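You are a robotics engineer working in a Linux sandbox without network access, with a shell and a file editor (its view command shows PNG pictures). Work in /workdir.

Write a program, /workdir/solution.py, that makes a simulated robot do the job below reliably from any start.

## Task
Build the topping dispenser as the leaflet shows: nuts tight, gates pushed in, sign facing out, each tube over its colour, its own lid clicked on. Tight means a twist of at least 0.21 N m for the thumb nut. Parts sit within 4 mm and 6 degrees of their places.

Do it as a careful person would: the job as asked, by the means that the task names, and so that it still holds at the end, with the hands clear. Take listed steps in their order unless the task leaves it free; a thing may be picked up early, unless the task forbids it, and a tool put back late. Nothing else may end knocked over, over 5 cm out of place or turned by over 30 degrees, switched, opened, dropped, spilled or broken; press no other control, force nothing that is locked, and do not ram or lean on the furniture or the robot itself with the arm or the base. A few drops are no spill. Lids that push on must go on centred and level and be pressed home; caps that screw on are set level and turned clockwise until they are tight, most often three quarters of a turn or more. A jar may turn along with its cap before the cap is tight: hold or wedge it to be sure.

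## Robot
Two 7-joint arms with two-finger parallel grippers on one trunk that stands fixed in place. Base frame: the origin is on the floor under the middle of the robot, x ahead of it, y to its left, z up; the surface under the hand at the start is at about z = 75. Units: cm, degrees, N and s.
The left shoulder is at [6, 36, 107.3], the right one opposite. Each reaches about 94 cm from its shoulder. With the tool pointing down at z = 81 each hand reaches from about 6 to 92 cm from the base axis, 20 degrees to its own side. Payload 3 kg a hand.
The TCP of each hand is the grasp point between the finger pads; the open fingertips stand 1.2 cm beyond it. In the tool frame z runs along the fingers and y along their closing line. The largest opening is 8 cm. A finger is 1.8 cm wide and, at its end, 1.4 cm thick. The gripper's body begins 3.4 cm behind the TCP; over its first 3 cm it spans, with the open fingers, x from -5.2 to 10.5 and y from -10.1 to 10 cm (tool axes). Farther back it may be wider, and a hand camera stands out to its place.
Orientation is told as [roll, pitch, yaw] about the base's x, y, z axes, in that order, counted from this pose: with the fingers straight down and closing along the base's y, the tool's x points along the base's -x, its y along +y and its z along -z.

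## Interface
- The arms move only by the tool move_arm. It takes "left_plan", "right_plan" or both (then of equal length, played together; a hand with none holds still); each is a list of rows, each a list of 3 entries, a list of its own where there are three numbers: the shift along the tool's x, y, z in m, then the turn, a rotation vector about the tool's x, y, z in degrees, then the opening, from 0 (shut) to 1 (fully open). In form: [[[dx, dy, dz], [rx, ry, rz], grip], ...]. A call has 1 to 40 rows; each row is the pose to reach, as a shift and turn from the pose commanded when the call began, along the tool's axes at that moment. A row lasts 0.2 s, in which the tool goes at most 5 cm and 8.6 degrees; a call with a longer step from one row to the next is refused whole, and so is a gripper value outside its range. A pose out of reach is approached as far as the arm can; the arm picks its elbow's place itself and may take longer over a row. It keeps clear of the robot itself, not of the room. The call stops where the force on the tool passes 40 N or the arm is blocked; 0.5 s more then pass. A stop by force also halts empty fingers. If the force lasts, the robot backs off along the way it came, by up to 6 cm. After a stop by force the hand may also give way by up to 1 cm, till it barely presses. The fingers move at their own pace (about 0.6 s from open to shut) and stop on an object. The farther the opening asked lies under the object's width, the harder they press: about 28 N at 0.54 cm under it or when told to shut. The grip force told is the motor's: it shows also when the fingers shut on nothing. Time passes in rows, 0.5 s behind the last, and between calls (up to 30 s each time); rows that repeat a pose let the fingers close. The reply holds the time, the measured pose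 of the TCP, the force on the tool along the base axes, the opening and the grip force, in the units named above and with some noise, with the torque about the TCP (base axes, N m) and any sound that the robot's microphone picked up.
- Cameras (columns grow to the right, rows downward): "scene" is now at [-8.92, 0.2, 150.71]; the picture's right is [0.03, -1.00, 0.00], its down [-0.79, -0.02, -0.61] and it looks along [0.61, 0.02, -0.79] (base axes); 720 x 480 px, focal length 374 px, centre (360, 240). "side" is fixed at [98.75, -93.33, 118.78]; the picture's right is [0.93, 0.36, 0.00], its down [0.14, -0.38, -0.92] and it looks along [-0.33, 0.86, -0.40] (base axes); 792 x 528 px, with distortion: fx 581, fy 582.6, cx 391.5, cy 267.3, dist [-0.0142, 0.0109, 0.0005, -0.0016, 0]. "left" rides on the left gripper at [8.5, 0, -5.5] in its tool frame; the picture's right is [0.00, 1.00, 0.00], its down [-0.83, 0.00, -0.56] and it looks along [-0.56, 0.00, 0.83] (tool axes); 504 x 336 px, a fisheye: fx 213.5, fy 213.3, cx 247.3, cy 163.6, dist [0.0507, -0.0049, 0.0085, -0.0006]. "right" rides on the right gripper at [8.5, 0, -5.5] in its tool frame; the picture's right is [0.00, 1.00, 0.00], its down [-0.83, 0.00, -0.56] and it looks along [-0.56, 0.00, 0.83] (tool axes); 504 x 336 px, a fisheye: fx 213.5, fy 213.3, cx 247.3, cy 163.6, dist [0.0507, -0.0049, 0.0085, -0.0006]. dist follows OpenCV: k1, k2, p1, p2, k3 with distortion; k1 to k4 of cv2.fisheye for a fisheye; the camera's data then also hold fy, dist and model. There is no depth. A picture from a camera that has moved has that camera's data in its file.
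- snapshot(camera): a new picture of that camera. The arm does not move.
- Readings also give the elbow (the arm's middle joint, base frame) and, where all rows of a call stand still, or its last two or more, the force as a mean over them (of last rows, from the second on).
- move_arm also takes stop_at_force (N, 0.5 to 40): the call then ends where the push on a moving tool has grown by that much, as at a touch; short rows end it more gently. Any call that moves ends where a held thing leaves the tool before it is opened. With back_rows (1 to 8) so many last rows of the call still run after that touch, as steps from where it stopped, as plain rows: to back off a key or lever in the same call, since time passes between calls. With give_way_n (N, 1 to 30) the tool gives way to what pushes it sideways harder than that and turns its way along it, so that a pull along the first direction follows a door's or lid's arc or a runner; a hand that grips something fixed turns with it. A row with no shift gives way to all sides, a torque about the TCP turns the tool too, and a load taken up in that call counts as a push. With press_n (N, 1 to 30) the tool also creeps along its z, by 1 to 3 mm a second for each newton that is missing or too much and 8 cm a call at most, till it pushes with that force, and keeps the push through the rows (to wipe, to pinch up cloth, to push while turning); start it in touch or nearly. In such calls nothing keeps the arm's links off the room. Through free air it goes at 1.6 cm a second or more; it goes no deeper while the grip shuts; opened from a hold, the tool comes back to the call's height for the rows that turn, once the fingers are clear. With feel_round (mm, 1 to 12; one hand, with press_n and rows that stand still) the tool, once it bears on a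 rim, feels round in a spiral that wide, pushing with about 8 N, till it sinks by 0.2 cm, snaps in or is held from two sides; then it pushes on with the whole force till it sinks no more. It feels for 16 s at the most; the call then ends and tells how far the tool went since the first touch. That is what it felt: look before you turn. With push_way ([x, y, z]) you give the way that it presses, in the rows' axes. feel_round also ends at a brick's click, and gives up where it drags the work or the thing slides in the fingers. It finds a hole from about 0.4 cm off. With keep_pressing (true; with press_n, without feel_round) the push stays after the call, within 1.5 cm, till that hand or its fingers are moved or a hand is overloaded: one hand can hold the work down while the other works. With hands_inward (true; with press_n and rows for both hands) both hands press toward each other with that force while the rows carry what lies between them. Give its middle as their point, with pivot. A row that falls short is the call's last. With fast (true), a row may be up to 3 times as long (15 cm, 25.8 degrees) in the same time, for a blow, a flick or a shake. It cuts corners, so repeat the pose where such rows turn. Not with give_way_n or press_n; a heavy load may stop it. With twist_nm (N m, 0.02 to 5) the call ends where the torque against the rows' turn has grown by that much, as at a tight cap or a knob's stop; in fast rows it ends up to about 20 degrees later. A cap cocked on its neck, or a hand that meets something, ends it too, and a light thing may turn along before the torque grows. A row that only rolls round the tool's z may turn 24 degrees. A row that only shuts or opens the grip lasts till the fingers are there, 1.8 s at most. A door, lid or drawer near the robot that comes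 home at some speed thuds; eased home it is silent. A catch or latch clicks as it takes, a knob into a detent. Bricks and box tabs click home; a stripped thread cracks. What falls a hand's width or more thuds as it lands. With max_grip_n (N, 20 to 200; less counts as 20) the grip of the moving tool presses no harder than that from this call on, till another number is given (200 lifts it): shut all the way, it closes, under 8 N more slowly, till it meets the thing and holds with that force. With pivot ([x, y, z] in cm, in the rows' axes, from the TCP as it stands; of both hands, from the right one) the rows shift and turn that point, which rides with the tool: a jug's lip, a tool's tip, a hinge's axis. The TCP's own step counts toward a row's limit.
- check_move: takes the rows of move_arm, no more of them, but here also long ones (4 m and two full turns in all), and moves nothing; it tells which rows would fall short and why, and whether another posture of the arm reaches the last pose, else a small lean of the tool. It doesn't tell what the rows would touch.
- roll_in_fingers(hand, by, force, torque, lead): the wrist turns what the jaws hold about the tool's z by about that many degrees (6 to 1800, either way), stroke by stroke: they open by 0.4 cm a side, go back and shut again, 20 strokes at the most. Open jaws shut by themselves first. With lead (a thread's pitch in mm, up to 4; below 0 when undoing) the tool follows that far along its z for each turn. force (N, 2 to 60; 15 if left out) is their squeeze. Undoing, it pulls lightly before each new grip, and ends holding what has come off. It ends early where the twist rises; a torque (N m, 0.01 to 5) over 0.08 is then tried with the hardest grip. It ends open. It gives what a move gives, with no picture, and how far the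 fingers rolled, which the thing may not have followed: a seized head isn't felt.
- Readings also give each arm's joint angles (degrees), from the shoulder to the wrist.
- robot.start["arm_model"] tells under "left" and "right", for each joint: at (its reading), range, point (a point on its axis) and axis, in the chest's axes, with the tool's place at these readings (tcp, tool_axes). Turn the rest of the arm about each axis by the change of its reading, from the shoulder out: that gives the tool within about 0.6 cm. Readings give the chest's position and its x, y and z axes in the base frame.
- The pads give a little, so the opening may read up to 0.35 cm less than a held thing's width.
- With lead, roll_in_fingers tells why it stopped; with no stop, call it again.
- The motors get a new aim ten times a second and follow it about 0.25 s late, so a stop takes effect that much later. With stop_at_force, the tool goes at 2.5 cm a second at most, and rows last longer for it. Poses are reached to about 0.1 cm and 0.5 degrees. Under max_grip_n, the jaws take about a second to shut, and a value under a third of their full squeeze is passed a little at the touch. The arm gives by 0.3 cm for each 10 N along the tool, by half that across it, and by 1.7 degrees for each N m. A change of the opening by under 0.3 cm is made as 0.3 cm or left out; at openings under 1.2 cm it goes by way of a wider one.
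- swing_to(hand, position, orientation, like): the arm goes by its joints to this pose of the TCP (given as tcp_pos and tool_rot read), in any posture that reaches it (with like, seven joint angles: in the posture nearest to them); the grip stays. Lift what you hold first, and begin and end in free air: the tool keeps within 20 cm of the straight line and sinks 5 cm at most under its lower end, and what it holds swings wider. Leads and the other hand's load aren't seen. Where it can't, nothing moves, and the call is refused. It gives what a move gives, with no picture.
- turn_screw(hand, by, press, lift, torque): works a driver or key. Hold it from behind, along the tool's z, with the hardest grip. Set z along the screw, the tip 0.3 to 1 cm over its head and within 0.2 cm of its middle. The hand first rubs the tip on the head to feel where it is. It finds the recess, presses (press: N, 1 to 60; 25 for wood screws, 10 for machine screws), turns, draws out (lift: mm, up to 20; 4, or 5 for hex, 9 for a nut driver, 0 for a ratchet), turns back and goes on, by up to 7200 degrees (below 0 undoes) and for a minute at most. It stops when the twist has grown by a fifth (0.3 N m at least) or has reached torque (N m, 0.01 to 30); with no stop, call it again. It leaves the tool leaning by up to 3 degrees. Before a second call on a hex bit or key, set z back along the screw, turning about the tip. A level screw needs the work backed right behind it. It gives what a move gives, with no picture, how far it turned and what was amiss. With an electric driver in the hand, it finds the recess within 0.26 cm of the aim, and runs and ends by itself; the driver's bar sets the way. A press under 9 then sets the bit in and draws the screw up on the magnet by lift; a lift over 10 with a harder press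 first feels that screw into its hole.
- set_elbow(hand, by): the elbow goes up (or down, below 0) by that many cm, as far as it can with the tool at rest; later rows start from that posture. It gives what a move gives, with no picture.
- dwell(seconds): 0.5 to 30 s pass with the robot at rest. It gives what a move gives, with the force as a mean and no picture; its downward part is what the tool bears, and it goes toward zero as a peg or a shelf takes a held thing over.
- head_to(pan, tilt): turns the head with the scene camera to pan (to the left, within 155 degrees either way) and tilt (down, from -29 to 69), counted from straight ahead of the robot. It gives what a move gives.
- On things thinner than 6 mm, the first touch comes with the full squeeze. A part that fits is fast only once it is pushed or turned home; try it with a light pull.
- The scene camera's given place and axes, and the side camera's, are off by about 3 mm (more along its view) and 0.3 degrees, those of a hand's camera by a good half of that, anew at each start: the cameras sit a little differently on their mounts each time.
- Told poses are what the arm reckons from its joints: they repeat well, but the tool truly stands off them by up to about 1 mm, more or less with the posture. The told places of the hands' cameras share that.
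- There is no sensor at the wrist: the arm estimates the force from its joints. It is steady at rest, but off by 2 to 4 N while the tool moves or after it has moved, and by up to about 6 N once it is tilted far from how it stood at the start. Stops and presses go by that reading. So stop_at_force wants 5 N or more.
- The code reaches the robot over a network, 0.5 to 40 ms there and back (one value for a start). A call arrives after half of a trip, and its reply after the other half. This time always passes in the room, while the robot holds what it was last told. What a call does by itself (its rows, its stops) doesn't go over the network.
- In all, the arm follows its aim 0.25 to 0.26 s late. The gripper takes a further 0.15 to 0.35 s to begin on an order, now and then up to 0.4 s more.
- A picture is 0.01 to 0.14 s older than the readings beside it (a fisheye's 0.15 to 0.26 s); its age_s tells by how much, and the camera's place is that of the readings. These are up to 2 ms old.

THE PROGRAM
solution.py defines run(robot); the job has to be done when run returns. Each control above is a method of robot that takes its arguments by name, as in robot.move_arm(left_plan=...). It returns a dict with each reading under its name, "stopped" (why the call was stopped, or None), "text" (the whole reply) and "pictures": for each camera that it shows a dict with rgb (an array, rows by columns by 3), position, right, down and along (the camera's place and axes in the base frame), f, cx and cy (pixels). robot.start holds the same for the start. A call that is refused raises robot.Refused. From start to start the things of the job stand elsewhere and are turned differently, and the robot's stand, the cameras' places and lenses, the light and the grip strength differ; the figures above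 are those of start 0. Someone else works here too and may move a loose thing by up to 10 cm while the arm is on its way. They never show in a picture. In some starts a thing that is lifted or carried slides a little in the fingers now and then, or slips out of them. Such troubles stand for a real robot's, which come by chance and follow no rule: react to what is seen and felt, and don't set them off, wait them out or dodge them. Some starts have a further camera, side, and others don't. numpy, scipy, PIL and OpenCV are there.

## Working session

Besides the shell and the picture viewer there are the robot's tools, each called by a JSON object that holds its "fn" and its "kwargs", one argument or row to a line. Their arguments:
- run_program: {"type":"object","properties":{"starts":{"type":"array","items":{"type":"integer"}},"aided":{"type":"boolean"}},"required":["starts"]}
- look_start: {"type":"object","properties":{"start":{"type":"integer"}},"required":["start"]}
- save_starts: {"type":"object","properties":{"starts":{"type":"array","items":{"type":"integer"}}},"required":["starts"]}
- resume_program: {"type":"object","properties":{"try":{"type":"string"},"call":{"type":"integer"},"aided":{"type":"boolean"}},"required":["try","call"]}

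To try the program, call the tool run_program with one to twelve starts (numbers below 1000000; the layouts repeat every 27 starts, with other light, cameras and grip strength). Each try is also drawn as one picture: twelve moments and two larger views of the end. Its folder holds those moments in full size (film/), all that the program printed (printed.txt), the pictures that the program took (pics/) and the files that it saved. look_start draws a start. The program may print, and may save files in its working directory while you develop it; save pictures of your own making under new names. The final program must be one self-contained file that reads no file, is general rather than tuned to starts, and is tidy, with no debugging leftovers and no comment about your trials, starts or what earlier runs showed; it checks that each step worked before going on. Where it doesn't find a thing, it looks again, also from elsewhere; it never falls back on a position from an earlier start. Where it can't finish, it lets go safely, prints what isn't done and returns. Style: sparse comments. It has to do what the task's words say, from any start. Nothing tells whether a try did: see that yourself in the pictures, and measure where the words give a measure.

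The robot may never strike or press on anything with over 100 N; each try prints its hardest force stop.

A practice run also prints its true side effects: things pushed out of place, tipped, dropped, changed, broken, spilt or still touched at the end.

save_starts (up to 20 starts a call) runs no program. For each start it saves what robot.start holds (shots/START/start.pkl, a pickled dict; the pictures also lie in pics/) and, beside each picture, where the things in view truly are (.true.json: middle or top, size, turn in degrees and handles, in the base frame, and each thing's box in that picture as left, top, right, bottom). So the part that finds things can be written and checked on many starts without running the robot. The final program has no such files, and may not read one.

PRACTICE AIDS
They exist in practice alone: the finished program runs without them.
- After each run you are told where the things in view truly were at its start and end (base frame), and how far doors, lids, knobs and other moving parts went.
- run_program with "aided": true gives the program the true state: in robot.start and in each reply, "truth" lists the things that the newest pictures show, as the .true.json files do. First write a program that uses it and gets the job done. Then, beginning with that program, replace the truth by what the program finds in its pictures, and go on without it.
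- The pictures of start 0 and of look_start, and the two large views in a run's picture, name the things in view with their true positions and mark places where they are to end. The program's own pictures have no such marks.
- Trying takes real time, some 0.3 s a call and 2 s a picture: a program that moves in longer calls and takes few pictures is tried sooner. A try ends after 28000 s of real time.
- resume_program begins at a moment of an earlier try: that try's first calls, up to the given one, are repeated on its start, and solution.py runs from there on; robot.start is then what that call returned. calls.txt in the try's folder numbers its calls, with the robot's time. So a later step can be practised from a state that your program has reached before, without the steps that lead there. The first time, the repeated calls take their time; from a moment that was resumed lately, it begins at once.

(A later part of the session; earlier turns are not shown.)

```bash
cd /workdir && cat src/30_view.py src/40_find.py
```

```text
# ---------------------------------------------------------------- pictures and edge fitting

PLAN_FOCAL, PLAN_HALF = 170, 290
COLOURS = ("grey", "black", "filled", "orange", "wood", *FLAVOURS)


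def ramp(value, zero, one):
    return np.clip((value - zero) / (one - zero), 0, 1)


def likeness(colour, tone):
    """How well tones (logarithms of RGB over the table's grey) match a named colour."""
    red, green, blue = tone[..., 0], tone[..., 1], tone[..., 2]
    redness, yellowness, light = red - green, (red + green) / 2 - blue, (red + green + blue) / 3
    hue, chroma = np.degrees(np.arctan2(yellowness, redness)), np.hypot(redness, yellowness)
    if colour == "grey":
        return ramp(chroma, 0.34, 0.22) * ramp(light, -1.1, -0.6)
    if colour == "black":
        return ramp(chroma, 0.3, 0.18) * ramp(light, -0.15, -0.55)
    if colour == "filled":
        return np.max([likeness(name, tone) for name in ("black", "pink", "green")], axis=0)
    low, high, least = {"pink": (-25, 20, 0.25), "brown": (25, 65, 0.12), "orange": (40, 75, 0.65),
                        "wood": (55, 88, 0.28), "green": (98, 170, 0.25)}[colour]
    match = ramp(hue, low - 10, low) * ramp(hue, high + 10, high) * ramp(chroma, 0.55 * least, least)
    if colour == "orange":
        return match * ramp(redness, 0.25, 0.36)
    return match * ramp(light, -0.1, -0.45) if colour == "brown" else match


def fingertip_edges():
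    """The sharp edges of the open hand's black pads, in the tool frame."""
    ends = [((0.88, 4.15, 1.0), (0.88, 4.7, 1.0)), ((0.88, 4.917, 0.9), (0.88, 4.933, -0.35)),
            ((0.6, 4.771, -0.55), (-0.7, 4.765, -0.55)), ((-0.88, 4.1, -0.48), (-0.88, 4.6, -0.48))]
    return np.vstack([segment(*np.array(pair) * (1, side, 1), 0.1) for side in SIDES for pair in ends])


PADS = Shape([], [fingertip_edges()], step=0.2)


@lru_cache(maxsize=None)
def hand_outline(gap):
    solids = [Box(span(2.6), span(10.3), (-10, -3.2))]
    for side in SIDES:
        solids += [Box(span(1.1), (side * (gap / 2 - 0.1), side * (gap / 2 + 1.6)), (-1, 1.35)),
                   Box(span(1.3), (side * gap / 2, side * (gap / 2 + 2.6)), (-3.4, -0.3))]
    return Shape(solids)


class View:
    """A picture from a hand's fisheye camera."""

    def __init__(self, picture, tool, mount, gap, grey=None):
        self.tool, self.pose, self.hand = tool, tool @ mount, hand_outline(round(gap, 1))
        self.focal = np.array([picture["f"], picture["fy"]], np.float32)
        self.middle = np.array([picture["cx"], picture["cy"]], np.float32)
        self.lens = np.array([*picture["dist"][::-1], 1], np.float32)
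        self.rgb = cv2.GaussianBlur(np.asarray(picture["rgb"], np.float32), (0, 0), 0.6)
        self.grey = np.median(self.rgb[:200, 80:-80], axis=(0, 1)) if grey is None else grey
        self.carried = []

    def in_tool_frame(self):
        view = copy.copy(self)
        view.tool, view.pose, view.carried = np.eye(4), inverse(self.tool) @ self.pose, []
        return view

    def remount(self, correction):
        self.pose = self.pose @ correction
        vars(self).pop("plan", None)

    @property
    def eye(self):
        return self.pose[:3, 3]

    def pixels(self, local):
        off_axis = np.hypot(local[..., 0], local[..., 1]) + 1e-6
        angle = np.minimum(np.arctan2(off_axis, local[..., 2]), 1.6)
        scale = angle * np.polyval(self.lens, angle * angle) / off_axis
        return local[..., :2] * scale[..., None] * self.focal + self.middle

    def project(self, points):
        return self.pixels(apply(inverse(self.pose), points))

    def covers(self, pixels, border=3):
        height, width = self.rgb.shape[:2]
        offset = (pixels - self.middle) / self.focal
        return ((pixels[..., 0] > border) & (pixels[..., 0] < width - 1 - border) & (pixels[..., 1] > border)
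                & (pixels[..., 1] < height - 1 - border)
                & (np.hypot(offset[..., 0], offset[..., 1]) < 1.15 - border / self.focal[0]))

    def unhidden(self, points, blockers):
        keep = np.ones(len(points), bool)
        for shape, pose in [(self.hand, self.tool), *self.carried, *blockers]:
            way, offset = points - self.eye, apply(pose, shape.centre) - self.eye
            nearest = way * np.clip(way @ offset / (way ** 2).sum(1), 0, 1)[:, None]
            close = keep & (np.linalg.norm(nearest - offset, axis=1) < shape.radius)
            if close.any():
                keep[close] = ~shape.hides(apply(inverse(pose), points[close]), apply(inverse(pose), self.eye))
        return keep

    def tones(self, pixels):
        rgb = cv2.remap(self.rgb, pixels.astype(np.float32), None, cv2.INTER_LINEAR)
        return np.log((rgb + 12) / (self.grey + 12))

    def plan_mask(self, things):
        mask = np.ones((2 * PLAN_HALF, 2 * PLAN_HALF), np.uint8)
        for thing in things:
            for corners in thing.kind.shape.hulls:
                rays = apply(thing.pose, corners) - self.eye
                pixels = rays[:, 1::-1] / np.maximum(-rays[:, 2:], 1) * PLAN_FOCAL + PLAN_HALF
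                cv2.fillConvexPoly(mask, cv2.convexHull(np.round(pixels).astype(np.int32)), 0)
        return cv2.erode(mask, None, iterations=2)

    @cached_property
    def plan(self):
        """The picture's colours and edges as if the camera had looked straight down, weighted by steepness."""
        marks = (np.arange(2 * PLAN_HALF, dtype=np.float32) - PLAN_HALF) / PLAN_FOCAL
        rays = np.stack(np.broadcast_arrays(marks[:, None], marks, np.float32(-1)), -1)
        pixels = self.pixels(rays @ self.pose[:3, :3].astype(np.float32))
        few = rays[2::4, 2::4]
        hidden = ~self.unhidden(self.eye + 30 * few.reshape(-1, 3), [])
        hidden = cv2.dilate(hidden.reshape(few.shape[:2]).astype(np.uint8), None).repeat(4, 0).repeat(4, 1)
        weight, tones = (self.covers(pixels) & (hidden == 0)) / (rays ** 2).sum(-1) ** 2, self.tones(pixels)
        layers = {colour: (likeness(colour, tones) * weight * 255 + 0.5).astype(np.uint8) for colour in COLOURS}
        along_x, along_y = [cv2.Scharr(tones, -1, k, 1 - k) / 32 for k in (0, 1)]
        doubled = np.dstack([(along_y ** 2 - along_x ** 2).mean(2), (-2 * along_x * along_y).mean(2)])
        doubled *= (255 * weight / (np.linalg.norm(doubled, axis=2) + 0.02 ** 2))[..., None]
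        return dict(layers, weight=(255 * weight + 0.5).astype(np.uint8), edges=np.round(doubled).astype(np.int16))


class Matches:
    """The image edges that lie near the visible edges of a shape."""

    def __init__(self, view, shape, pose, reach, blockers=()):
        edges = PADS.lines[0] if shape is PADS else shape.outline(apply(inverse(pose), view.eye))
        points = apply(pose, edges[:, :3])
        pixels = view.project(points)
        along = view.project(apply(pose, edges[:, :3] + 0.02 * edges[:, 3:6])) - pixels
        length = np.linalg.norm(along, axis=1) + 1e-9
        keep = view.covers(pixels, reach + 2)
        keep &= length > 0.3 * 0.02 * view.focal[0] / np.linalg.norm(points - view.eye, axis=1)
        if shape is not PADS:
            keep[keep] = view.unhidden(points[keep], blockers)
        self.view, self.edges, self.pixels = view, edges[keep], pixels[keep]
        along = along[keep] / length[keep, None]
        self.normals = along[:, ::-1] * [1, -1]
        self.weight = np.minimum(1, length[keep] / 0.02 * shape.step / 4)
        self.offsets = self.gains = self.merits = np.zeros((0, 2 + reach // 3))
        if keep.any():
            self._scan(along, reach)

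    def _scan(self, along, reach):
        steps = np.arange(-reach - 1, reach + 1.01, 0.5)
        grid = self.pixels[:, None] + steps[:, None] * self.normals[:, None]
        profile = np.mean([cv2.remap(self.view.rgb, (grid + side * along[:, None]).astype(np.float32), None,
                                     cv2.INTER_CUBIC) for side in (-1.2, 0, 1.2)], axis=0)
        slope = np.sqrt(((profile[:, 2:] - profile[:, :-2]) ** 2).mean(2))
        left, mid, right = slope[:, :-2], slope[:, 1:-1], slope[:, 2:]
        peak = (mid > left) & (mid >= right)
        offsets = steps[2:-2] + np.where(peak, 0.25 * (left - right) / (left - 2 * mid + right - 1e-9), 0)
        power = np.where(peak, mid / (1.5 + 0.015 * profile[:, 2:-2].mean(2)), 0) ** 2
        gains = self.weight[:, None] * power / (power + 1 + 0.1 * cv2.dilate(power, np.ones((1, 13), np.uint8)))
        strongest = np.argsort(-power, axis=1)[:, :self.offsets.shape[1]]
        self.offsets, self.gains, self.merits = [np.take_along_axis(values, strongest, 1)
                                                 for values in (offsets, gains, gains * (power / 25) ** 0.3)]

    def across(self, pixels):
        return ((pixels - self.pixels) * self.normals).sum(1)

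    def trust(self, moved=0.0, width=1.0):
        return (self.gains * np.exp(-0.5 * ((self.offsets.T - moved).T / width) ** 2)).max(1)


def settle(matches, moved, sigma, prior, widths, starts=1, scatter=1.0):
    """Robust least squares, from some starts, for the change that puts model edges on image edges.

    moved(change) gives the edge points' movements across their edges, one array for each Matches.
    """
    free = np.flatnonzero(sigma)
    base = np.concatenate(moved(0 * sigma))
    jacobian = np.column_stack([(np.concatenate(moved(0.01 * sigma * np.eye(len(sigma))[k])) - base) / 0.01
                                for k in free])
    offsets = np.concatenate([match.offsets for match in matches]) - base[:, None]
    merits = 0.5 * np.concatenate([match.merits for match in matches])
    if starts > 1 and len(base) > 300:
        jacobian, offsets, merits = [thinned(rows, 300) for rows in (jacobian, offsets, merits * len(base) / 300)]
    centre, rows = prior[free] / sigma[free], np.arange(len(offsets))
    changes = np.random.default_rng(0).normal(0, scatter, (starts, len(free))) * np.linspace(0, 1, starts)[:, None] ** 0.5
    for width in np.repeat(widths, 3):
        misses = (offsets / width).astype(np.float32) - (changes @ jacobian.T / width).astype(np.float32)[..., None]
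        pulls = merits.astype(np.float32) * np.exp(-0.5 * np.minimum(misses ** 2, 50))
        trust, target = pulls.max(2), offsets[rows, pulls.argmax(2)]
        scores = trust.sum(1) - (changes - centre) ** 2 @ np.full(len(free), 0.5)
        weighted = trust[:, None] * jacobian.T
        changes = np.linalg.solve(weighted @ jacobian + np.eye(len(free)),
                                  weighted @ target[..., None] + centre[:, None])[..., 0]
    change = 0 * sigma
    change[free] = changes[scores.argmax()] * sigma[free]
    return change


def agreement(matches, width=1.0):
    return sum(match.trust(width=width).sum() for match in matches) / (sum(match.weight.sum() for match in matches) + 3)


def fit(shape, guess, views, sigma, blockers=(), reach=6, about=(0, 0, 0), starts=1):
    """Refines a pose by its edges, turning it about one of its points. Also gives the share of the edges found."""
    pose = guess = guess @ shift(*about)
    back = inverse(shift(*about))
    rounds = (reach, [3, 2, 1.2][:2 + (starts > 1)], starts, 1), (6, [1.8, 1.2, 0.9], 1 + starts // 6, 0.2), (4, [1, 0.7], 1, 0)
    for search, *options in rounds:
        matches = [Matches(view, shape, pose @ back, search, blockers) for view in views]

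        def moved(change):
            return [match.across(match.view.project(apply(nudged(pose, change) @ back, match.edges[:, :3])))
                    for match in matches]

        pose = nudged(pose, settle(matches, moved, np.array(sigma, float), difference(pose, guess), *options))
    return pose @ back, agreement([Matches(view, shape, pose @ back, 4, blockers) for view in views])


def align_with_fingertips(views):
    """Shifts the camera of some open-handed views so that the fingertips appear where they are."""
    matches = [Matches(view.in_tool_frame(), PADS, np.eye(4), 16) for view in views]

    def trust(error):
        return sum(match.trust(match.across(match.view.project(match.edges[:, :3] + error)), 1.2).sum()
                   for match in matches)

    marks = spread(-0.6, 0.6, 0.06)
    error = np.array(max(itertools.product((-0.2, 0, 0.2), marks, marks), key=trust))
    for view in views:
        view.remount(shift(*-error @ matches[0].view.pose[:3, :3]))


def calibrate(cameras, things):
    """Corrects cameras, each a list of open-handed views, so that they agree on the things and the fingertips."""
    sigma = np.array([[0.1, 0.1, 0.15, 0.2, 0.2, 0.2]] * len(cameras) + [[0.2, 0.2, 0, 0, 0, 1]] * len(things))
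    for widths in ([2.5, 1.8], [1.4, 1], [0.8]):
        sightings = []
        for c, views in enumerate(cameras):
            sightings += [(c, c, Matches(view, PADS, view.tool, 5)) for view in views[:6]]
            for t, thing in enumerate(things, len(cameras)):
                blockers = [(other.kind.shape, other.pose) for other in things if other is not thing]
                sightings += [(c, t, Matches(view, thing.kind.shape, thing.pose, 5, blockers)) for view in views
                              if np.linalg.norm(view.eye - thing.centre) < 50 and tilt_of(thing.pose) < 1
                              and thing.kind.shape.radius < 19]

        def moved(change):
            changes, result = change.reshape(-1, 6), []
            for c, t, match in sightings:
                pixels = match.pixels
                if changes[[c, t]].any():
                    place = match.view.tool if t == c else nudged(things[t - len(cameras)].pose, changes[t])
                    camera = match.view.pose @ nudged(np.eye(4), changes[c])
                    pixels = match.view.pixels(apply(inverse(camera) @ place, match.edges[:, :3]))
                result.append(match.across(pixels))
            return result

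        best = settle([match for _, _, match in sightings], moved, sigma.ravel(), 0 * sigma.ravel(), widths)
        for views, change in zip(cameras, best.reshape(-1, 6)):
            for view in views:
                view.remount(nudged(np.eye(4), change))
        for thing, change in zip(things, best.reshape(-1, 6)[len(cameras):]):
            thing.pose = nudged(thing.pose, change)


# ---------------------------------------------------------------- finding things

class Sweep:
    """The edges and colours of several views, laid over each other level by level on a grid."""
    CELL = 0.35
    BINS = 12
    TOP = 13

    def __init__(self, views, low, high, masked=()):
        self.views, self.low = views, np.array(low, float)
        self.size = np.ceil((high - self.low) / self.CELL).astype(int)
        self.masks = [view.plan_mask(masked) for view in views]
        self.planes = {}

    def blend(self, level, layer):
        total = np.int16(0)
        for view, mask in zip(self.views, self.masks):
            zoom = PLAN_FOCAL / max(view.eye[2] - TABLE_Z - level * self.CELL, 2)
            corner = (self.low - view.eye[:2]) * zoom + PLAN_HALF
            mapping = np.array([[zoom * self.CELL, 0, corner[1]], [0, zoom * self.CELL, corner[0]]])
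            total = total + cv2.warpAffine(cv2.copyTo(view.plan[layer], mask), mapping, self.size[::-1].tolist(),
                                           flags=cv2.INTER_LINEAR | cv2.WARP_INVERSE_MAP)
        return total

    def plane(self, level, layer):
        """In per cent, a colour's share, or for a number the evidence of edges that run that way."""
        planes = self.planes.setdefault(level, {})
        if not planes:
            planes["scale"] = 100 / (self.blend(level, "weight") + np.float32(8))
        if layer in COLOURS and layer not in planes:
            planes[layer] = (self.blend(level, layer) * planes["scale"]).astype(np.int8)
        elif layer not in planes:
            first, second = [part * planes["scale"] for part in cv2.split(self.blend(level, "edges"))]
            for k, angle in enumerate(np.linspace(0, 2 * np.pi, self.BINS, endpoint=False, dtype=np.float32)):
                planes[k] = (first * np.cos(angle) + second * np.sin(angle)).astype(np.int8)
        return planes[layer]

    def total(self, cells, layers, low, high):
        result = np.zeros(high - low, np.int16)
        for (x, y, level), layer in zip(cells.tolist(), layers):
            x0, y0 = low[0] + x, low[1] + y
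            part = self.plane(level, layer)[max(x0, 0):max(high[0] + x, 0), max(y0, 0):max(high[1] + y, 0)]
            x0, y0 = max(-x0, 0), max(-y0, 0)
            result[x0:x0 + part.shape[0], y0:y0 + part.shape[1]] += part
        return result / np.float32(100 * len(cells))

    def proposals(self, kind, rest, count, centre=None, reach=None, yaws=None):
        """The likeliest poses of a kind that lies as rest says, but anywhere and turned any way."""
        shape = kind.shape
        rest = shift(*-apply(rest, shape.centre)[:2]) @ rest
        edges, (spots, colours) = shape.outline(apply(inverse(rest), [0, 0, 60])), shape.painted(None, 60)
        edges = thinned(edges[apply(rest, edges[:, :3])[:, 2] < self.TOP], 150)
        spots, colours = [part[apply(rest, spots)[:, 2] < self.TOP] for part in (spots, colours)]
        low, high = np.zeros(2, int), self.size
        if centre is not None:
            low, high = [np.clip((centre[:2] + side * reach - self.low) / self.CELL, 0, self.size).astype(int)
                         for side in SIDES]
            if (low == high).any():
                return []
        yaws = yaws or (0, max(kind.period, 1) if abs(rest[2, 2]) > 0.99 else 360)
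        best, best_yaw = np.full(high - low, -1, np.float32), np.zeros(high - low, np.float32)
        for yaw in np.arange(*yaws, np.degrees(0.6 / shape.radius)):
            pose = turn(z=yaw) @ rest
            ways = edges[:, 3:] @ pose[:3, :3].T
            bins = np.round(np.arctan2(ways[:, 1], ways[:, 0]) / np.pi * self.BINS).astype(int) % self.BINS
            score = self.total(np.round(apply(pose, edges[:, :3]) / self.CELL).astype(int), bins.tolist(), low, high)
            score *= 0.1 + self.total(np.round(apply(pose, spots) / self.CELL).astype(int), colours, low, high)
            best_yaw[score > best] = yaw
            np.maximum(best, score, out=best)
        peaks = np.argwhere(best == cv2.dilate(best, np.ones((7, 7), np.uint8)))
        peaks = peaks[np.argsort(-best[tuple(peaks.T)])[:count]]
        return [(best[x, y], shift(*self.low + (low + (x, y)) * self.CELL, TABLE_Z) @ turn(z=best_yaw[x, y]) @ rest)
                for x, y in peaks]


ON_TABLE = (0.4, 0.4, 0, 0, 0, 4)


def best_views(shape, pose, views, blockers, count):
    points = apply(pose, thinned(shape.skin, 30))
    worth = [(view.covers(view.project(points)) & view.unhidden(points, blockers)).mean()
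             / np.linalg.norm(points.mean(0) - view.eye) for view in views]
    return [views[k] for k in np.argsort(worth)[::-1][:count] if worth[k] >= 0.3 * max(worth)]


def colour_match(shape, pose, views, blockers):
    matches = []
    for view in views:
        points, colours = shape.painted(apply(inverse(pose), view.eye), 200)
        points = apply(pose, points)
        pixels = view.project(points)
        seen = view.covers(pixels) & view.unhidden(points, blockers)
        for colour in set(colours):
            chosen = seen & (colours == colour)
            if chosen.any():
                matches.extend(likeness(colour, view.tones(pixels[None, chosen]))[0])
    return sum(matches) / (len(matches) + 2)


def examine(kind, guess, views, others, sigma=ON_TABLE, **search):
    """Fits a kind near a guess. The thing's score tells how well it matches the pictures."""
    blockers = [(other.kind.shape, other.pose) for other in others]
    views = best_views(kind.shape, guess, views, blockers, 4 if kind.shape.radius < 8 else 8)
    pose, edges = fit(kind.shape, guess, views, sigma, blockers, **search)
    return Thing(kind, pose, edges * colour_match(kind.shape, pose, views, blockers) ** 0.5)


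def overlaps(thing, others, depth=0.25):
    for other in others:
        if other.kind in (RACK, HOLDER) and thing.pose[2, 3] > TABLE_Z + 0.4 and tilt_of(thing.pose) < 5:
            continue
        offset = np.linalg.norm(thing.centre - other.centre)
        if offset < thing.kind.shape.radius + other.kind.shape.radius:
            for first, second in ((thing, other), (other, thing)):
                distances = first.distance(apply(second.pose, thinned(second.kind.shape.skin, 400)))
                if offset < 2.2 or distances.min() < -depth or (distances < 0).mean() > 0.5 * depth:
                    return True
    return False


def candidates(kind, rests, sweep, known, table, count):
    found = []
    for rest in rests:
        free = (pose for _, pose in sweep.proposals(kind, rest, 60)
                if on_table(table, pose[:3, 3]) and not overlaps(Thing(kind, pose), known, 0.6))
        found += [examine(kind, pose, sweep.views, known) for pose in itertools.islice(free, count)]
    return found


def in_rack(kinds, rack, sweep, known):
    found = []
    for kind, (x, y, _, floor) in itertools.product(kinds & {TUBE, VALVE}, RACK_HOLES):
        for _, pose in sweep.proposals(kind, shift(z=floor), 1, apply(rack.pose, (x, y, 0)), 1):
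            found.append(examine(kind, pose, sweep.views, known))
    return found


def on_table(table, points, border=0.0):
    return (np.abs(apply(inverse(table.pose), points)[..., :2]) < TABLE_HALF - border).all()


def accept(found, wanted, known, least):
    """Moves the best of the found things that don't run into each other from wanted to known."""
    for thing in sorted(found, key=lambda thing: -thing.score):
        if thing.score >= least and thing.kind in wanted and not overlaps(thing, known):
            wanted.remove(thing.kind)
            known.append(thing)


def pinkness(tube, views, others):
    """Ranks a tube's filling from green (low) to pink (high). The wall is clear only where seen face on."""
    blockers = [(other.kind.shape, other.pose) for other in others if other is not tube]
    wall = np.vstack([circle(0, 0, z, 2.5, 0.5)[:, :3] for z in (3.6, 4.6, 5.6, 6.6)])
    points, normals = apply(tube.pose, wall), wall * [0.4, 0.4, 0] @ tube.pose[:3, :3].T
    values, weights = [], []
    for view in views:
        way, pixels = view.eye - points, view.project(points)
        facing = np.maximum((way * normals).sum(1) / np.linalg.norm(way, axis=1), 0)
        weights.append(facing ** 4 * (view.covers(pixels) & view.unhidden(points, blockers)) + 1e-9)
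        values.append(view.tones(pixels[None])[0] @ [0.75, -1.25, 0.5])
    return np.average(values, weights=weights)
```

```bash
cd /workdir && cat src/45_bench.py src/50_arm.py
```

```text
LARGE = (STAND, RACK, BRIDGE, HOLDER, TRAY)
SMALL = (*LIDS, *(TUBE, GATE, CUP, VALVE) * 3, NUT, NUT)
SURE, SEEN, POSSIBLE = 0.42, 0.3, 0.22


class Bench:
    """What stands where on the table."""

    def __init__(self, views):
        sweep = Sweep(views, (15, -95), (118, 95))
        self.table = Thing(TABLE, sweep.proposals(TABLE, np.eye(4), 1, yaws=(-20, 20))[0][1])
        rim = apply(self.table.pose, TABLE.shape.skin)[:, :2]
        self.area = rim.min(0) - 2, rim.max(0) + 2
        sweep = Sweep(views, *self.area)
        leaflet = max(candidates(LEAFLET, [LEAFLET_LEAN], sweep, [], self.table, 8), key=lambda thing: thing.score)
        ends = [self.table.pose @ turn(z=yaw) @ shift(y=TABLE_HALF[1]) for yaw in (0, 180)]
        self.things = [leaflet, Thing(EASEL_FOOT, leaflet.pose @ inverse(LEAFLET_LEAN))]
        self.wall = Thing(WALL, min(ends, key=lambda end: self.clutter(end, views)))

    def clutter(self, end, views):
        """How much is to be seen beyond an end of the table. A wall shows nothing."""
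        x, z = np.meshgrid(spread(-38, 38, 0.5), spread(11, 20, 3))
        points = apply(end, np.dstack([x, 0 * x, z]))
        changes = []
        for view in views:
            pixels = view.project(points)
            seen = view.covers(pixels, 8) & view.unhidden(points.reshape(-1, 3), self.blockers()).reshape(x.shape)
            seen = cv2.erode(seen.astype(np.uint8), np.ones((1, 9), np.uint8)) > 0
            changes.extend(np.abs(np.diff(view.tones(pixels).mean(2)))[seen[:, 1:]] > 0.08)
        return np.mean(changes)

    def blockers(self, *ignored):
        return [(thing.kind.shape, thing.pose) for thing in self.others(*ignored)]

    def others(self, *ignored):
        return [thing for thing in self.things if thing not in ignored]

    def every(self, *kinds):
        return [thing for thing in self.things if thing.kind in kinds]

    def the(self, kind):
        return self.every(kind)[0]

    def riders(self, thing):
        direct = [other for other in self.things if other.parent is thing]
        return direct + [rider for other in direct for rider in self.riders(other)]

    def relocate(self, thing, pose):
        change = pose @ inverse(thing.pose)
        for rider in self.riders(thing):
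            rider.pose = change @ rider.pose
        thing.pose = pose

    def search(self, wanted, views, known, area=None):
        """Looks for the wanted kinds (with repeats) between the known things. Returns what it found."""
        area, wanted, count, known = area or self.area, list(wanted), len(known), list(known)

        def gather(kinds, sweep, tipped=False):
            return [thing for kind in dict.fromkeys(kinds) for thing in candidates(
                kind, [np.eye(4), *map(kind.resting, kind.tipped * tipped)], sweep, known, self.table,
                2 + 2 * wanted.count(kind))]

        sweep = Sweep(views, *area, [thing for thing in known if thing.kind not in (RACK, HOLDER)])
        for kind in [kind for kind in LARGE if kind in wanted]:
            accept(gather([kind], sweep), wanted, known, POSSIBLE)
        racked = [thing for rack in known if rack.kind is RACK for thing in in_rack(set(wanted), rack, sweep, known)]
        for tipped, least in ((False, SURE), (True, POSSIBLE)):
            if wanted:
                sweep = Sweep(views, *area, known)
                accept(racked + gather(wanted, sweep, tipped), wanted, known, least)
        for thing in known[count:]:
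            sunk = apply(thing.pose, thing.kind.shape.skin)[:, 2].min() - TABLE_Z
            thing.pose = raised(thing.pose, (RACK_FLOOR if thing in racked else 0) - sunk)
        return known[count:]

    def free_spots(self, thing, near, reserved=()):
        """Places on the table for a thing, first the roomy ones that lie near the given points."""
        marks = [spread(6 - half, half - 6, 3) for half in TABLE_HALF]
        points = apply(self.table.pose, list(itertools.product(*marks, [0])))
        room = np.min([other.distance(points + 0.3 * UP) for other in [self.wall, *self.others(thing), *reserved]], 0)
        room -= min(thing.kind.shape.radius, 5)
        cost = np.maximum(6 - room, 0) ** 2 + sum(np.linalg.norm(points - point, axis=1) for point in near) / 3
        return [points[k] for k in np.argsort(cost) if room[k] > 0.5]


# ---------------------------------------------------------------- arms

FINGERS_DOWN = np.diag([-1.0, 1.0, -1.0, 1.0])
UPPER_ARM, FOREARM, FOREARM_KINK = 32.66, 39.28, np.radians(12.1)
WRIST_OFFSET, FLANGE_TO_TCP = 8.8, 21.0
JOINT_MARGINS = (8, 8, 8, 2, 8, 8, 6)
FULLY_OPEN = 8.0
PICTURE_AGE = 0.4


def pointing_down(position, yaw=0.0, pitch=0.0, roll=0.0):
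    return shift(*position) @ turn(z=yaw) @ turn(y=pitch) @ turn(x=roll) @ FINGERS_DOWN


def lean_of(tool):
    return 180 - tilt_of(tool)


def balls(points, radius):
    return np.column_stack([points, np.full(len(points), radius)])


@lru_cache(maxsize=None)
def hand_balls(gap):
    """The hand and the last link as balls (x, y, z, radius) in the tool frame."""
    body = [Box(span(2.2), span(10), (-5, -3.5)), Box(span(2.9), span(10), (-10.5, -5.5)),
            Box((-5.1, -3), span(1.5), (-7.7, -4.1)), Box((7.5, 10.4), span(1.4), (-8, -4.7)),
            Box((3, 8), span(1), (-10, -7.5))]
    parts = [balls(solid.skin(1.0), 0.3) for solid in body]
    for side in SIDES:
        for thickness, z in ((1.4, (-0.9, 1.2)), (1.9, (-1.9, -1.3)), (2.5, (-3.4, -2.2))):
            parts.append(balls(Box(span(0.9), (side * gap / 2, side * (gap / 2 + thickness)), z).skin(0.5), 0))
    parts += [balls([(0, 0, z) for z in (-13, -17, -21, -25)], 5), balls(circle(0, 0, -12.3, 7, 2)[:, :3], 2.2)]
    return np.vstack(parts)


def over_table(own):
    return (own[:, 2] - own[:, 3]).min() - TABLE_Z


class Hand:
    """One arm: its readings, what it holds and where it can go."""

    def __init__(self, rig, name):
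        self.rig, self.name = rig, name
        self.side = 1 if name == "left" else -1
        self.shoulder = np.array(rig.reply["chest position"]) + (6, 36 * self.side, 0)
        self.rest = pointing_down((46, 37 * self.side, 112))
        self.opening = FULLY_OPEN
        picture, told = rig.reply["pictures"][name], np.eye(4)
        told[:3] = np.column_stack([picture[key] for key in ("right", "down", "along", "position")])
        self.mount = inverse(self.pose) @ told
        self.grey = self.load = self.hold = self.play = None
        self.model = {key: np.array(value, float) for key, value in rig.robot.start["arm_model"][name].items()}

    def reading(self, key):
        return np.array(self.rig.reply[f"{self.name}_{key}"], float)

    @property
    def pose(self):
        roll, pitch, yaw = self.reading("tool_rot")
        return pointing_down(self.reading("tcp_pos"), yaw, pitch, roll)

    @property
    def gap(self):
        return float(self.reading("finger_gap"))

    def posture(self, pose):
        """The joint angles with the elbow up, the slack to their limits, the elbow and the wrist."""
        along = pose[:3, 2]
        flange = pose[:3, 3] - FLANGE_TO_TCP * along
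        crank = unit((flange - self.shoulder) * (1, 1, 0))
        for _ in range(3):
            offset = flange - WRIST_OFFSET * crank - self.shoulder
            reach, out = np.linalg.norm(offset), unit(offset * (1, 1, 0))
            corner = np.arccos(np.clip((FOREARM ** 2 + reach ** 2 - UPPER_ARM ** 2) / (2 * FOREARM * reach), -1, 1))
            dip = corner - np.arcsin(offset[2] / reach)
            bend = np.arctan2(-along[2], along @ out) - dip - FOREARM_KINK
            slope = dip + FOREARM_KINK + min(bend - 0.2, 0)
            forearm = np.cos(slope) * out - np.sin(slope) * UP
            crank = unit(forearm - along * (forearm @ along))
        wrist = self.shoulder + offset
        elbow = wrist + FOREARM * (np.sin(dip) * UP - np.cos(dip) * out)
        left = np.array([-out[1], out[0], 0])
        lift = np.degrees(np.arctan2((elbow - self.shoulder) @ out, elbow[2] - self.shoulder[2])) - 14.6
        twist = np.degrees(np.arctan2(along @ left, -along @ (np.sin(slope) * out + np.cos(slope) * UP)))
        roll = np.degrees(np.arctan2(-crank @ pose[:3, 1], -crank @ pose[:3, 0]))
        joints = [-self.side * np.degrees(np.arctan2(out[1], out[0])), lift, 0, 90 + np.degrees(slope) - lift,
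                  -self.side * twist, np.degrees(np.arccos(forearm @ along)), wrapped(self.side * roll + 45) - 45]
        slack = min(71.7 - reach, reach - 23.5, (np.degrees(bend) - 10) / 3, (80 - abs(twist)) / 5,
                    (140 - joints[5]) / 3, (154 - abs(joints[6] + 45)) / 4)
        return joints, slack, elbow, wrist

    def slack(self, pose):
        return self.posture(pose)[1]

    def chain(self, joints):
        """The tool's pose, and a point and the axis of each joint."""
        frame, points, axes = shift(*self.rig.reply["chest position"]), [], []
        for point, axis, angle in zip(self.model["point"], self.model["axis"], joints - self.model["at"]):
            points.append(apply(frame, point))
            axes.append(frame[:3, :3] @ axis)
            frame = frame @ shift(*point) @ turn(*axis * angle) @ shift(*-point)
        tool = shift(*self.model["tcp"])
        tool[:3, :3] = self.model["tool_axes"].T
        return frame @ tool, np.array(points), np.array(axes)

    def follow(self, path):
        """The elbow and wrist along a path as the robot's least joint motion leads them, or None near a limit.

        At a joint's limit the robot would throw its elbow aside.
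        """
        joints, arms = self.reading("joint angles"), []
        if max(apart(self.pose, path[0])) > 10:
            joints = np.array(self.posture(path[0])[0])
        for pose in path:
            for _ in range(2 if arms else 6):
                tool, points, axes = self.chain(joints)
                jacobian = np.vstack([np.radians(np.cross(axes, tool[:3, 3] - points)).T, axes.T])
                joints = joints + jacobian.T @ np.linalg.solve(jacobian @ jacobian.T + 1e-4 * np.eye(6),
                                                               difference(tool, pose))
            low, high = self.model["range"].T
            if (np.minimum(joints - low, high - joints) < JOINT_MARGINS).any():
                return None
            arms.append((points[3], points[4]))
        return arms

    def balls(self, pose, gap, arm=None):
        elbow, wrist = arm or self.posture(pose)[2:]
        inward = self.side * unit(np.cross(wrist - self.shoulder, elbow - self.shoulder))
        line = np.linspace(wrist, elbow, 9)
        hand = hand_balls(round(gap, 1)).copy()
        hand[:, :3] = apply(pose, hand[:, :3])
        return np.vstack([hand, balls(line, 6.8), balls(line[:5] + 7.5 * inward, 5.8)])


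class Rig:
    """The robot: its plain moves, its pictures and its ways round the things on the bench."""

    def __init__(self, robot):
        self.robot, self.reply = robot, dict(robot.start)
        self.hands = [Hand(self, "left"), Hand(self, "right")]
        self.bench = None

    def other(self, hand):
        return self.hands[hand is self.hands[0]]

    def call(self, control, **arguments):
        try:
            reply = getattr(self.robot, control)(**arguments)
        except self.robot.Refused as refusal:
            raise Trouble(f"{control} was refused: {refusal}") from None
        self.reply.update(reply)
        for hand in self.hands:
            if hand.load:
                self.bench.relocate(hand.load, hand.pose @ hand.hold)
        return reply

    def plans(self, paths):
        length, plans = max(map(len, paths.values())), {}
        for hand, path in paths.items():
            back = inverse(hand.pose)
            steps = [back @ path[min(k, len(path) - 1)] for k in range(length)]
            plans[f"{hand.name}_plan"] = [[(step[:3, 3] / 100).tolist(), rotvec(step).tolist(),
                                           float(np.clip(hand.opening / FULLY_OPEN, 0, 1))] for step in steps]
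        return plans

    def play(self, paths, **options):
        """Runs the hands along their paths. Tells whether a touch that was asked for has ended the move."""
        if not all(hand.follow(path) for hand, path in paths.items()):
            raise Trouble("a move would bring a joint to its limit")
        for first in range(0, max(map(len, paths.values())), 40):
            part = {hand: path[first:first + 40] or [hand.pose] for hand, path in paths.items()}
            reply = self.call("move_arm", **self.plans(part), **options)
            stopped = reply["stopped"]
            if "out of reach" in reply["text"]:
                raise Trouble("a pose was out of reach")
            if stopped and (not options or "left the tool" in stopped):
                raise Trouble(f"a move was stopped: {stopped}")
            if stopped:
                return True
        return False

    def move(self, hand, goal, step=2.5, **options):
        return self.play({hand: between(hand.pose, goal, step, 7)}, **options)

    def settle_at(self, hand, goal):
        """Moves to a pose and corrects what the arm falls short of it."""
        for _ in range(3):
            self.move(hand, goal)
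            distance, angle = apart(hand.pose, goal)
            if distance < 0.04 and angle < 0.2:
                break

    def set_jaws(self, hand, opening):
        hand.opening = min(opening, FULLY_OPEN)
        self.play({hand: [hand.pose] * 3})

    def look(self, hand):
        time.sleep(PICTURE_AGE)
        picture = self.call("snapshot", camera=hand.name)["pictures"][hand.name]
        view = View(picture, hand.pose, hand.mount, hand.gap, hand.grey)
        view.carried = [(hand.load.kind.shape, hand.load.pose)] if hand.load else []
        return view

    def rooms(self, own, things):
        """The distances of some balls, up to 3 cm, from each thing. Those of the fingers count threefold."""
        rooms = np.full(len(things), 3.0)
        for k, thing in enumerate(things):
            offsets = own[:, :3] - thing.centre
            near = own[np.einsum("ij,ij->i", offsets, offsets) < (thing.kind.shape.radius + own[:, 3] + 3) ** 2]
            if len(near):
                rooms[k] = ((thing.distance(near[:, :3]) - near[:, 3]) * np.where(near[:, 3], 1, 3)).min(initial=3)
        return rooms

    def arms_apart(self, poses):
        first, second = [np.vstack([own[:-40:20] + (0, 0, 0, 1.5), own[-40:]])
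                         for own in (hand.balls(poses.get(hand, hand.pose), FULLY_OPEN) for hand in self.hands)]
        return (np.linalg.norm(first[:, None, :3] - second[:, :3], axis=2) - first[:, 3:] - second[:, 3]).min()

    def route(self, team, start, goal, load=None, hold=np.eye(4)):
        """A frame's way up, across and down that keeps clear of everything, or None.

        The team tells where each tool is in that frame, and the hold where the load is.
        """
        things = [self.bench.wall, *self.bench.others(load)]
        cargo = apply(hold, thinned(load.kind.shape.skin, 300)) if load else np.zeros((0, 3))

        def room(pose, arms):
            tools = {hand: pose @ offset for hand, offset in team.items()}
            own = [hand.balls(tools[hand], max(hand.gap, hand.opening), arm) for hand, arm in zip(team, arms)]
            return min(*self.rooms(np.vstack(own + [balls(apply(pose, cargo), 0.01)]), things), self.arms_apart(tools))

        def slack(pose):
            return min(hand.slack(pose @ offset) for hand, offset in team.items())

        lowest = max(start[2, 3], goal[2, 3], TABLE_Z + 10 + np.linalg.norm(cargo, axis=1).max(initial=0).clip(2, 9))
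        least_slack, pace = min(0, slack(start) - 0.2, slack(goal) - 0.2), 1 / len(team)
        for height, detour, long_way in itertools.product(lowest + np.array([0, 5, 10, 16, 22]), (0, 1), (0, 1)):
            ends = [raised(pose, height - pose[2, 3]) for pose in (start, goal)]
            across = between(*ends, (2.8 if detour else 3.8) * pace, 7.5 * pace, long_way)
            if detour:
                middle = np.mean([hand.shoulder[:2] for hand in team], axis=0) * 0.6 + (56, 0)
                bulge = (*middle, height) - across[len(across) // 2][:3, 3]
                across += [across[-1]] * int(np.linalg.norm(bulge) * 2 - len(across))
                across = [shift(*bulge * np.sin(np.pi * k / len(across))) @ pose for k, pose in enumerate(across, 1)]
            up, down = between(start, ends[0], 3 * pace, 7), between(ends[1], goal, 2.5 * pace, 7)
            path = [start] + up + across + down
            if all(slack(pose) > least_slack for pose in path):
                arms = [hand.follow([pose @ offset for pose in path]) for hand, offset in team.items()]
                if all(arms):
                    states = list(zip(path, zip(*arms)))
                    first, top, over, last = [room(*states[k]) for k in (0, len(up), -len(down) - 1, -1)]
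                    needs = ([min(0.5, first)] * len(up) + [min(1.5, top, over)] * len(across)
                             + [min(0.5, last)] * len(down))
                    if all(room(*state) > need - 0.3 for state, need in zip(states[1:], needs)):
                        return path[1:]
        return None

    def travel(self, hand, goal):
        if abs(hand.reading("joint angles")[2]) > 15:
            self.call("set_elbow", hand=hand.name, by=15)
        path = self.route({hand: np.eye(4)}, hand.pose, goal, hand.load, hand.hold)
        if path is None:
            raise Trouble(f"the {hand.name} hand has no free way")
        self.play({hand: path + [goal]})

    def park(self, hand):
        if max(apart(hand.pose, hand.rest)) > 3:
            self.travel(hand, hand.rest)
        upright = [float(angle) for angle in hand.posture(hand.rest)[0]]
        if np.abs(hand.reading("joint angles") - upright).max() > 25:
            self.call("swing_to", hand=hand.name, position=hand.rest[:3, 3].tolist(), orientation=[0, 0, 0],
                      like=upright)

    def make_ready(self, hand):
        """Gets the other arm out of the way, and straightens this one if its elbow has wandered."""
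        self.park(self.other(hand))
        if abs(hand.reading("joint angles")[2]) > 45:
            self.park(hand)
```

```bash
cd /workdir && cat src/60_plan.py
```

```text
# ---------------------------------------------------------------- planning

PITCHES = [0] + [side * angle for angle in (10, 20, 30, 38, 45, 60, 75, 90, 120, 135, 150) for side in SIDES]
FURNITURE = (LEAFLET, EASEL_FOOT, RACK, HOLDER, SIGN)
IN_CLIPS = shift(0, CLIP_Y, BASE_TOP)
SIGN_SPAN, SIGN_LEAN = 14.3, 24
POST_GRIP_Z, POST_WIDTH, FRICTION_RADIUS = 8.9, 1.8, 13.6


@dataclass
class Seat:
    """Where a part belongs on its parent, and how deep it slides in along which of its own axes."""
    parent: Thing
    offset: np.ndarray
    depth: float
    axis: tuple = (0, 0, -1)

    def pose(self, short=0.0):
        return self.parent.pose @ self.offset @ shift(*-short * np.array(self.axis))

    @property
    def way(self):
        return self.pose()[:3, :3] @ self.axis


@dataclass
class Grasp:
    """A way to bring a part to a goal: take is the tool in the part's frame, hold the part in the tool's."""
    cost: float
    hand: Hand
    grip: Grip
    take: np.ndarray
    hold: np.ndarray
    goal: np.ndarray


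class Site:
    """A pose in which a part is taken or put, with the best tool pose there for each way of holding it."""

    def __init__(self, rig, thing, pose, most_lean=50):
        self.rig, self.part, self.most_lean = rig, Thing(thing.kind, pose), most_lean
        self.things = [rig.bench.wall, *rig.bench.others(thing)]
        self.stance = lru_cache(maxsize=None)(self.stance)

    def strain(self, hand, tool):
        if lean_of(tool) > self.most_lean + 3:
            return np.inf
        joints, slack = hand.posture(tool)[:2]
        if slack < 0.4 or (slack := min(slack, hand.slack(raised(tool, 12)))) < 0.4:
            return np.inf
        return (lean_of(tool) / 20) ** 2 + 1.5 / (slack + 0.5) + abs(joints[6]) / 400

    def crowding(self, hand, tool, gap):
        own = hand.balls(tool, gap)
        if over_table(own) < 0.1 or self.rig.rooms(own, [self.part])[0] < 0.1:
            return np.inf
        rooms = self.rig.rooms(own, self.things)
        return np.inf if rooms.min() < 0.35 else (np.maximum(2 - rooms, 0) ** 2).sum()

    def stance(self, hand, grip, yaw, pitch):
        hold = pointing_down(grip.centre, yaw, pitch)
        tools = [self.part.pose @ symmetry @ hold for symmetry in self.part.kind.symmetries]
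        best = np.inf, None
        for strain, k in sorted((self.strain(hand, tool), k) for k, tool in enumerate(tools)):
            if strain >= best[0]:
                break
            cost = strain + self.crowding(hand, tools[k], grip.width + grip.play)
            if cost < best[0]:
                best = cost, tools[k]
        return best


def post_of(stand, side):
    return apply(stand, (side * POST_X, ROW_Y, POST_GRIP_Z))


def swivelled(pose, pivot, angle):
    return shift(*pivot) @ turn(z=angle) @ shift(*-pivot) @ pose


def towed(stand, side, goal):
    """The stand's poses as one post is drawn straight to where it is in the goal."""
    way, poses = post_of(goal, side) - post_of(stand, side), [stand]
    count = int(np.linalg.norm(way)) + 1
    for _ in range(count):
        post = post_of(poses[-1], side)
        lever = (post - poses[-1][:3, 3]) * (1, 1, 0)
        spin = np.cross(lever, way / count)[2] / (FRICTION_RADIUS ** 2 + lever @ lever)
        poses.append(shift(*way / count) @ swivelled(poses[-1], post, np.degrees(spin)))
    return poses


def swung(stand, side, goal):
    """The stand's poses as one post is led round the other till the stand is turned like the goal."""
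    angle = wrapped(yaw_of(goal) - yaw_of(stand))
    return [swivelled(stand, post_of(stand, -side), part) for part in np.linspace(0, angle, int(abs(angle) / 2) + 2)]


class Planner:
    """Chooses grasps, stopovers and the stand's place. It moves nothing."""

    def __init__(self, rig):
        self.rig, self.bench = rig, rig.bench

    def site(self, thing, pose=None, most_lean=50):
        return Site(self.rig, thing, thing.pose if pose is None else pose, most_lean)

    def grasp(self, source, target):
        best = None
        for pitch, grip, hand in itertools.product(PITCHES, source.part.kind.grips, self.rig.hands):
            if abs(abs(pitch) - tilt_of(target.part.pose)) > target.most_lean + 3:
                continue
            for yaw in grip.yaws:
                bound = (best.cost if best else 1000) - grip.cost
                if ((abs(pitch) - tilt_of(target.part.pose)) / 20) ** 2 < bound:
                    first, take = source.stance(hand, grip, yaw, pitch)
                    second, put = target.stance(hand, grip, yaw, pitch) if first < bound else (np.inf, None)
                    if first + second < bound:
                        best = Grasp(first + second + grip.cost, hand, grip, inverse(source.part.pose) @ take,
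                                     inverse(put) @ target.part.pose, target.part.pose)
        return best

    def resting_places(self, thing, rest, near, reserved=(), yaw_step=30):
        kind = thing.kind
        things = [self.bench.wall, *self.bench.others(thing), *reserved]
        for point in self.bench.free_spots(thing, near, reserved):
            for yaw in range(0, max(kind.period, 1) if tilt_of(rest) < 1 else 360, yaw_step):
                pose = shift(*point) @ turn(z=yaw) @ rest
                skin = apply(pose, thinned(kind.shape.skin, 150))
                if on_table(self.bench.table, skin, 2) and self.rig.rooms(balls(skin, 0.01), things).min() > 1.5:
                    yield pose

    def stopover(self, thing, target=None, reserved=()):
        """A move to a place on the table from which the target is in reach, or at least to a less tipped pose."""
        source, kind = self.site(thing), thing.kind
        near = [thing.centre, target.part.centre if target else (55, thing.centre[1], TABLE_Z)]
        for rest in [np.eye(4)] + [kind.resting(way) for way in kind.tipped if tilt_of(way) < tilt_of(thing.pose) - 20]:
            options = []
            for pose in itertools.islice(self.resting_places(thing, rest, near, reserved), 400):
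                site = self.site(thing, pose)
                first = self.grasp(source, site)
                second = first and (self.grasp(site, target) if target and tilt_of(rest) < 1 else first)
                if second:
                    options.append((first.cost + second.cost + 0.1 * len(options), first))
                if len(options) == 6:
                    break
            if options:
                return min(options, key=lambda option: option[0])[1]
        return None

    def sign_team(self, stand):
        """The tools in the sign's frame as they press on its ends, leaning away from the bridge."""
        left_end = 1 if stand[1, 0] > 0 else -1
        return {hand: pointing_down((left_end * hand.side * SIGN_SPAN, -0.3, 2.6), 90, -SIGN_LEAN)
                for hand in self.rig.hands}

    def stand_slack(self, stand):
        """The least reach that the arms have to spare in the steps, with the stand in this pose."""
        slack = min(hand.slack(raised(stand @ IN_CLIPS @ offset, height))
                    for hand, offset in self.sign_team(stand).items() for height in (0, 24))
        for x, z in itertools.product((-POST_X, 0, POST_X), (4, 30)):
            if slack > 0:
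                tool = pointing_down(apply(stand, (x, 0, z)))
                slack = min(slack, max(hand.slack(tool) for hand in self.rig.hands) - 2)
        return slack

    def roomy(self, stand):
        tools = {hand: stand @ IN_CLIPS @ offset for hand, offset in self.sign_team(stand).items()}
        own = np.vstack([hand.balls(tool, FULLY_OPEN) for hand, tool in tools.items()])
        things = [self.bench.wall, *self.bench.every(LEAFLET, RACK)]
        return self.rig.rooms(own, things).min() > 0.5 and self.rig.arms_apart(tools) > 1.5

    def post_grip(self, poses, side):
        """A hand and its path that lead a post through the stand's poses, closing along the way."""
        posts = np.array([post_of(pose, side) for pose in poses])
        headings = [np.degrees(np.arctan2(y, x)) for x, y, _ in np.gradient(posts, axis=0)]
        things = [self.bench.wall, *self.bench.every(*FURNITURE, TUBE)]
        for pitch, hand, yaw in itertools.product((0, -15, 15, -30, 30), self.rig.hands, (-90, 90)):
            path = [pointing_down(post, heading + yaw, pitch) for post, heading in zip(posts, headings)]
            checked = path[::3] + [path[-1], raised(path[0], 8), raised(path[-1], 8)]
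            if (all(hand.slack(tool) > 0.8 for tool in checked)
                    and all(self.rig.rooms(hand.balls(tool, 4), things).min() > 0.8 for tool in checked)):
                return hand, path
        return None

    def in_the_way(self, poses):
        things = self.bench.others(self.bench.the(STAND))
        skins = [apply(thing.pose, thinned(thing.kind.shape.skin, int(12 * thing.kind.shape.radius))) for thing in things]
        points, base = np.vstack(skins), STAND.shape.solids[0]
        room = np.min([base.distance(apply(inverse(pose), points) * (1, 1, 0)) for pose in poses[::-3]], axis=0)
        owners = np.repeat(np.arange(len(things)), list(map(len, skins)))
        before = base.distance(apply(inverse(poses[0]), points) * (1, 1, 0))
        return [things[k] for k in np.unique(owners[room < np.minimum(1.5, before - 0.2)])]

    def stand_move(self):
        """The post to draw first, the goal, the poses on the way and the parts to clear, for the easiest move."""
        stand = self.bench.the(STAND).pose

        def length(goal):
            return sum(np.linalg.norm(post_of(goal, side) - post_of(stand, side)) for side in SIDES)

        goals = [shift(x, y, stand[2, 3]) @ turn(z=side * 90 + yaw) for x in np.arange(48, 77, 1.5)
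                 for y in range(-24, 25, 2) for side in SIDES for yaw in range(-30, 31, 10)]
        least, best = np.inf, None
        for goal in sorted(goals, key=length):
            if length(goal) >= least:
                break
            if self.stand_slack(goal) < 2 or not self.roomy(goal):
                continue
            for side in SIDES:
                first = towed(stand, side, goal)
                second = swung(first[-1], -side, goal)
                blocking = self.in_the_way(first + second)
                cost = length(goal) + sum(np.inf if thing.kind in FURNITURE else 5 + 2 * thing.kind.shape.radius
                                          for thing in blocking)
                if cost < least and self.post_grip(first, side) and self.post_grip(second, -side):
                    least, best = cost, (side, goal, first + second, blocking)
        return best

    def sign_in_reach(self, sign, pose):
        """Whether both hands can take the sign in this pose and bring it over the clips."""
        stand = self.bench.the(STAND).pose
        team, things = self.sign_team(stand), [self.bench.wall, *self.bench.others(*self.bench.every(SIGN, HOLDER))]
        tools = {hand: pose @ shift(x=np.sign(offset[0, 3])) @ offset for hand, offset in team.items()}
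        return (all(hand.slack(tool) > 0.8 for hand, tool in tools.items())
                and all(self.rig.rooms(hand.balls(tool, FULLY_OPEN), things).min() > 1 for hand, tool in tools.items())
                and self.rig.arms_apart(tools) > 3
                and self.rig.route(team, raised(pose, 2), raised(stand @ IN_CLIPS, 3), sign) is not None)

    def holder_move(self, holder, sign):
        """A move of the holder that brings the sign within reach of both hands."""
        source = self.site(holder, most_lean=20)
        for pose in self.resting_places(holder, np.eye(4), [holder.centre], yaw_step=15):
            if self.sign_in_reach(sign, pose @ IN_HOLDER) and (grasp := self.grasp(source, self.site(holder, pose))):
                return grasp
        return None
```

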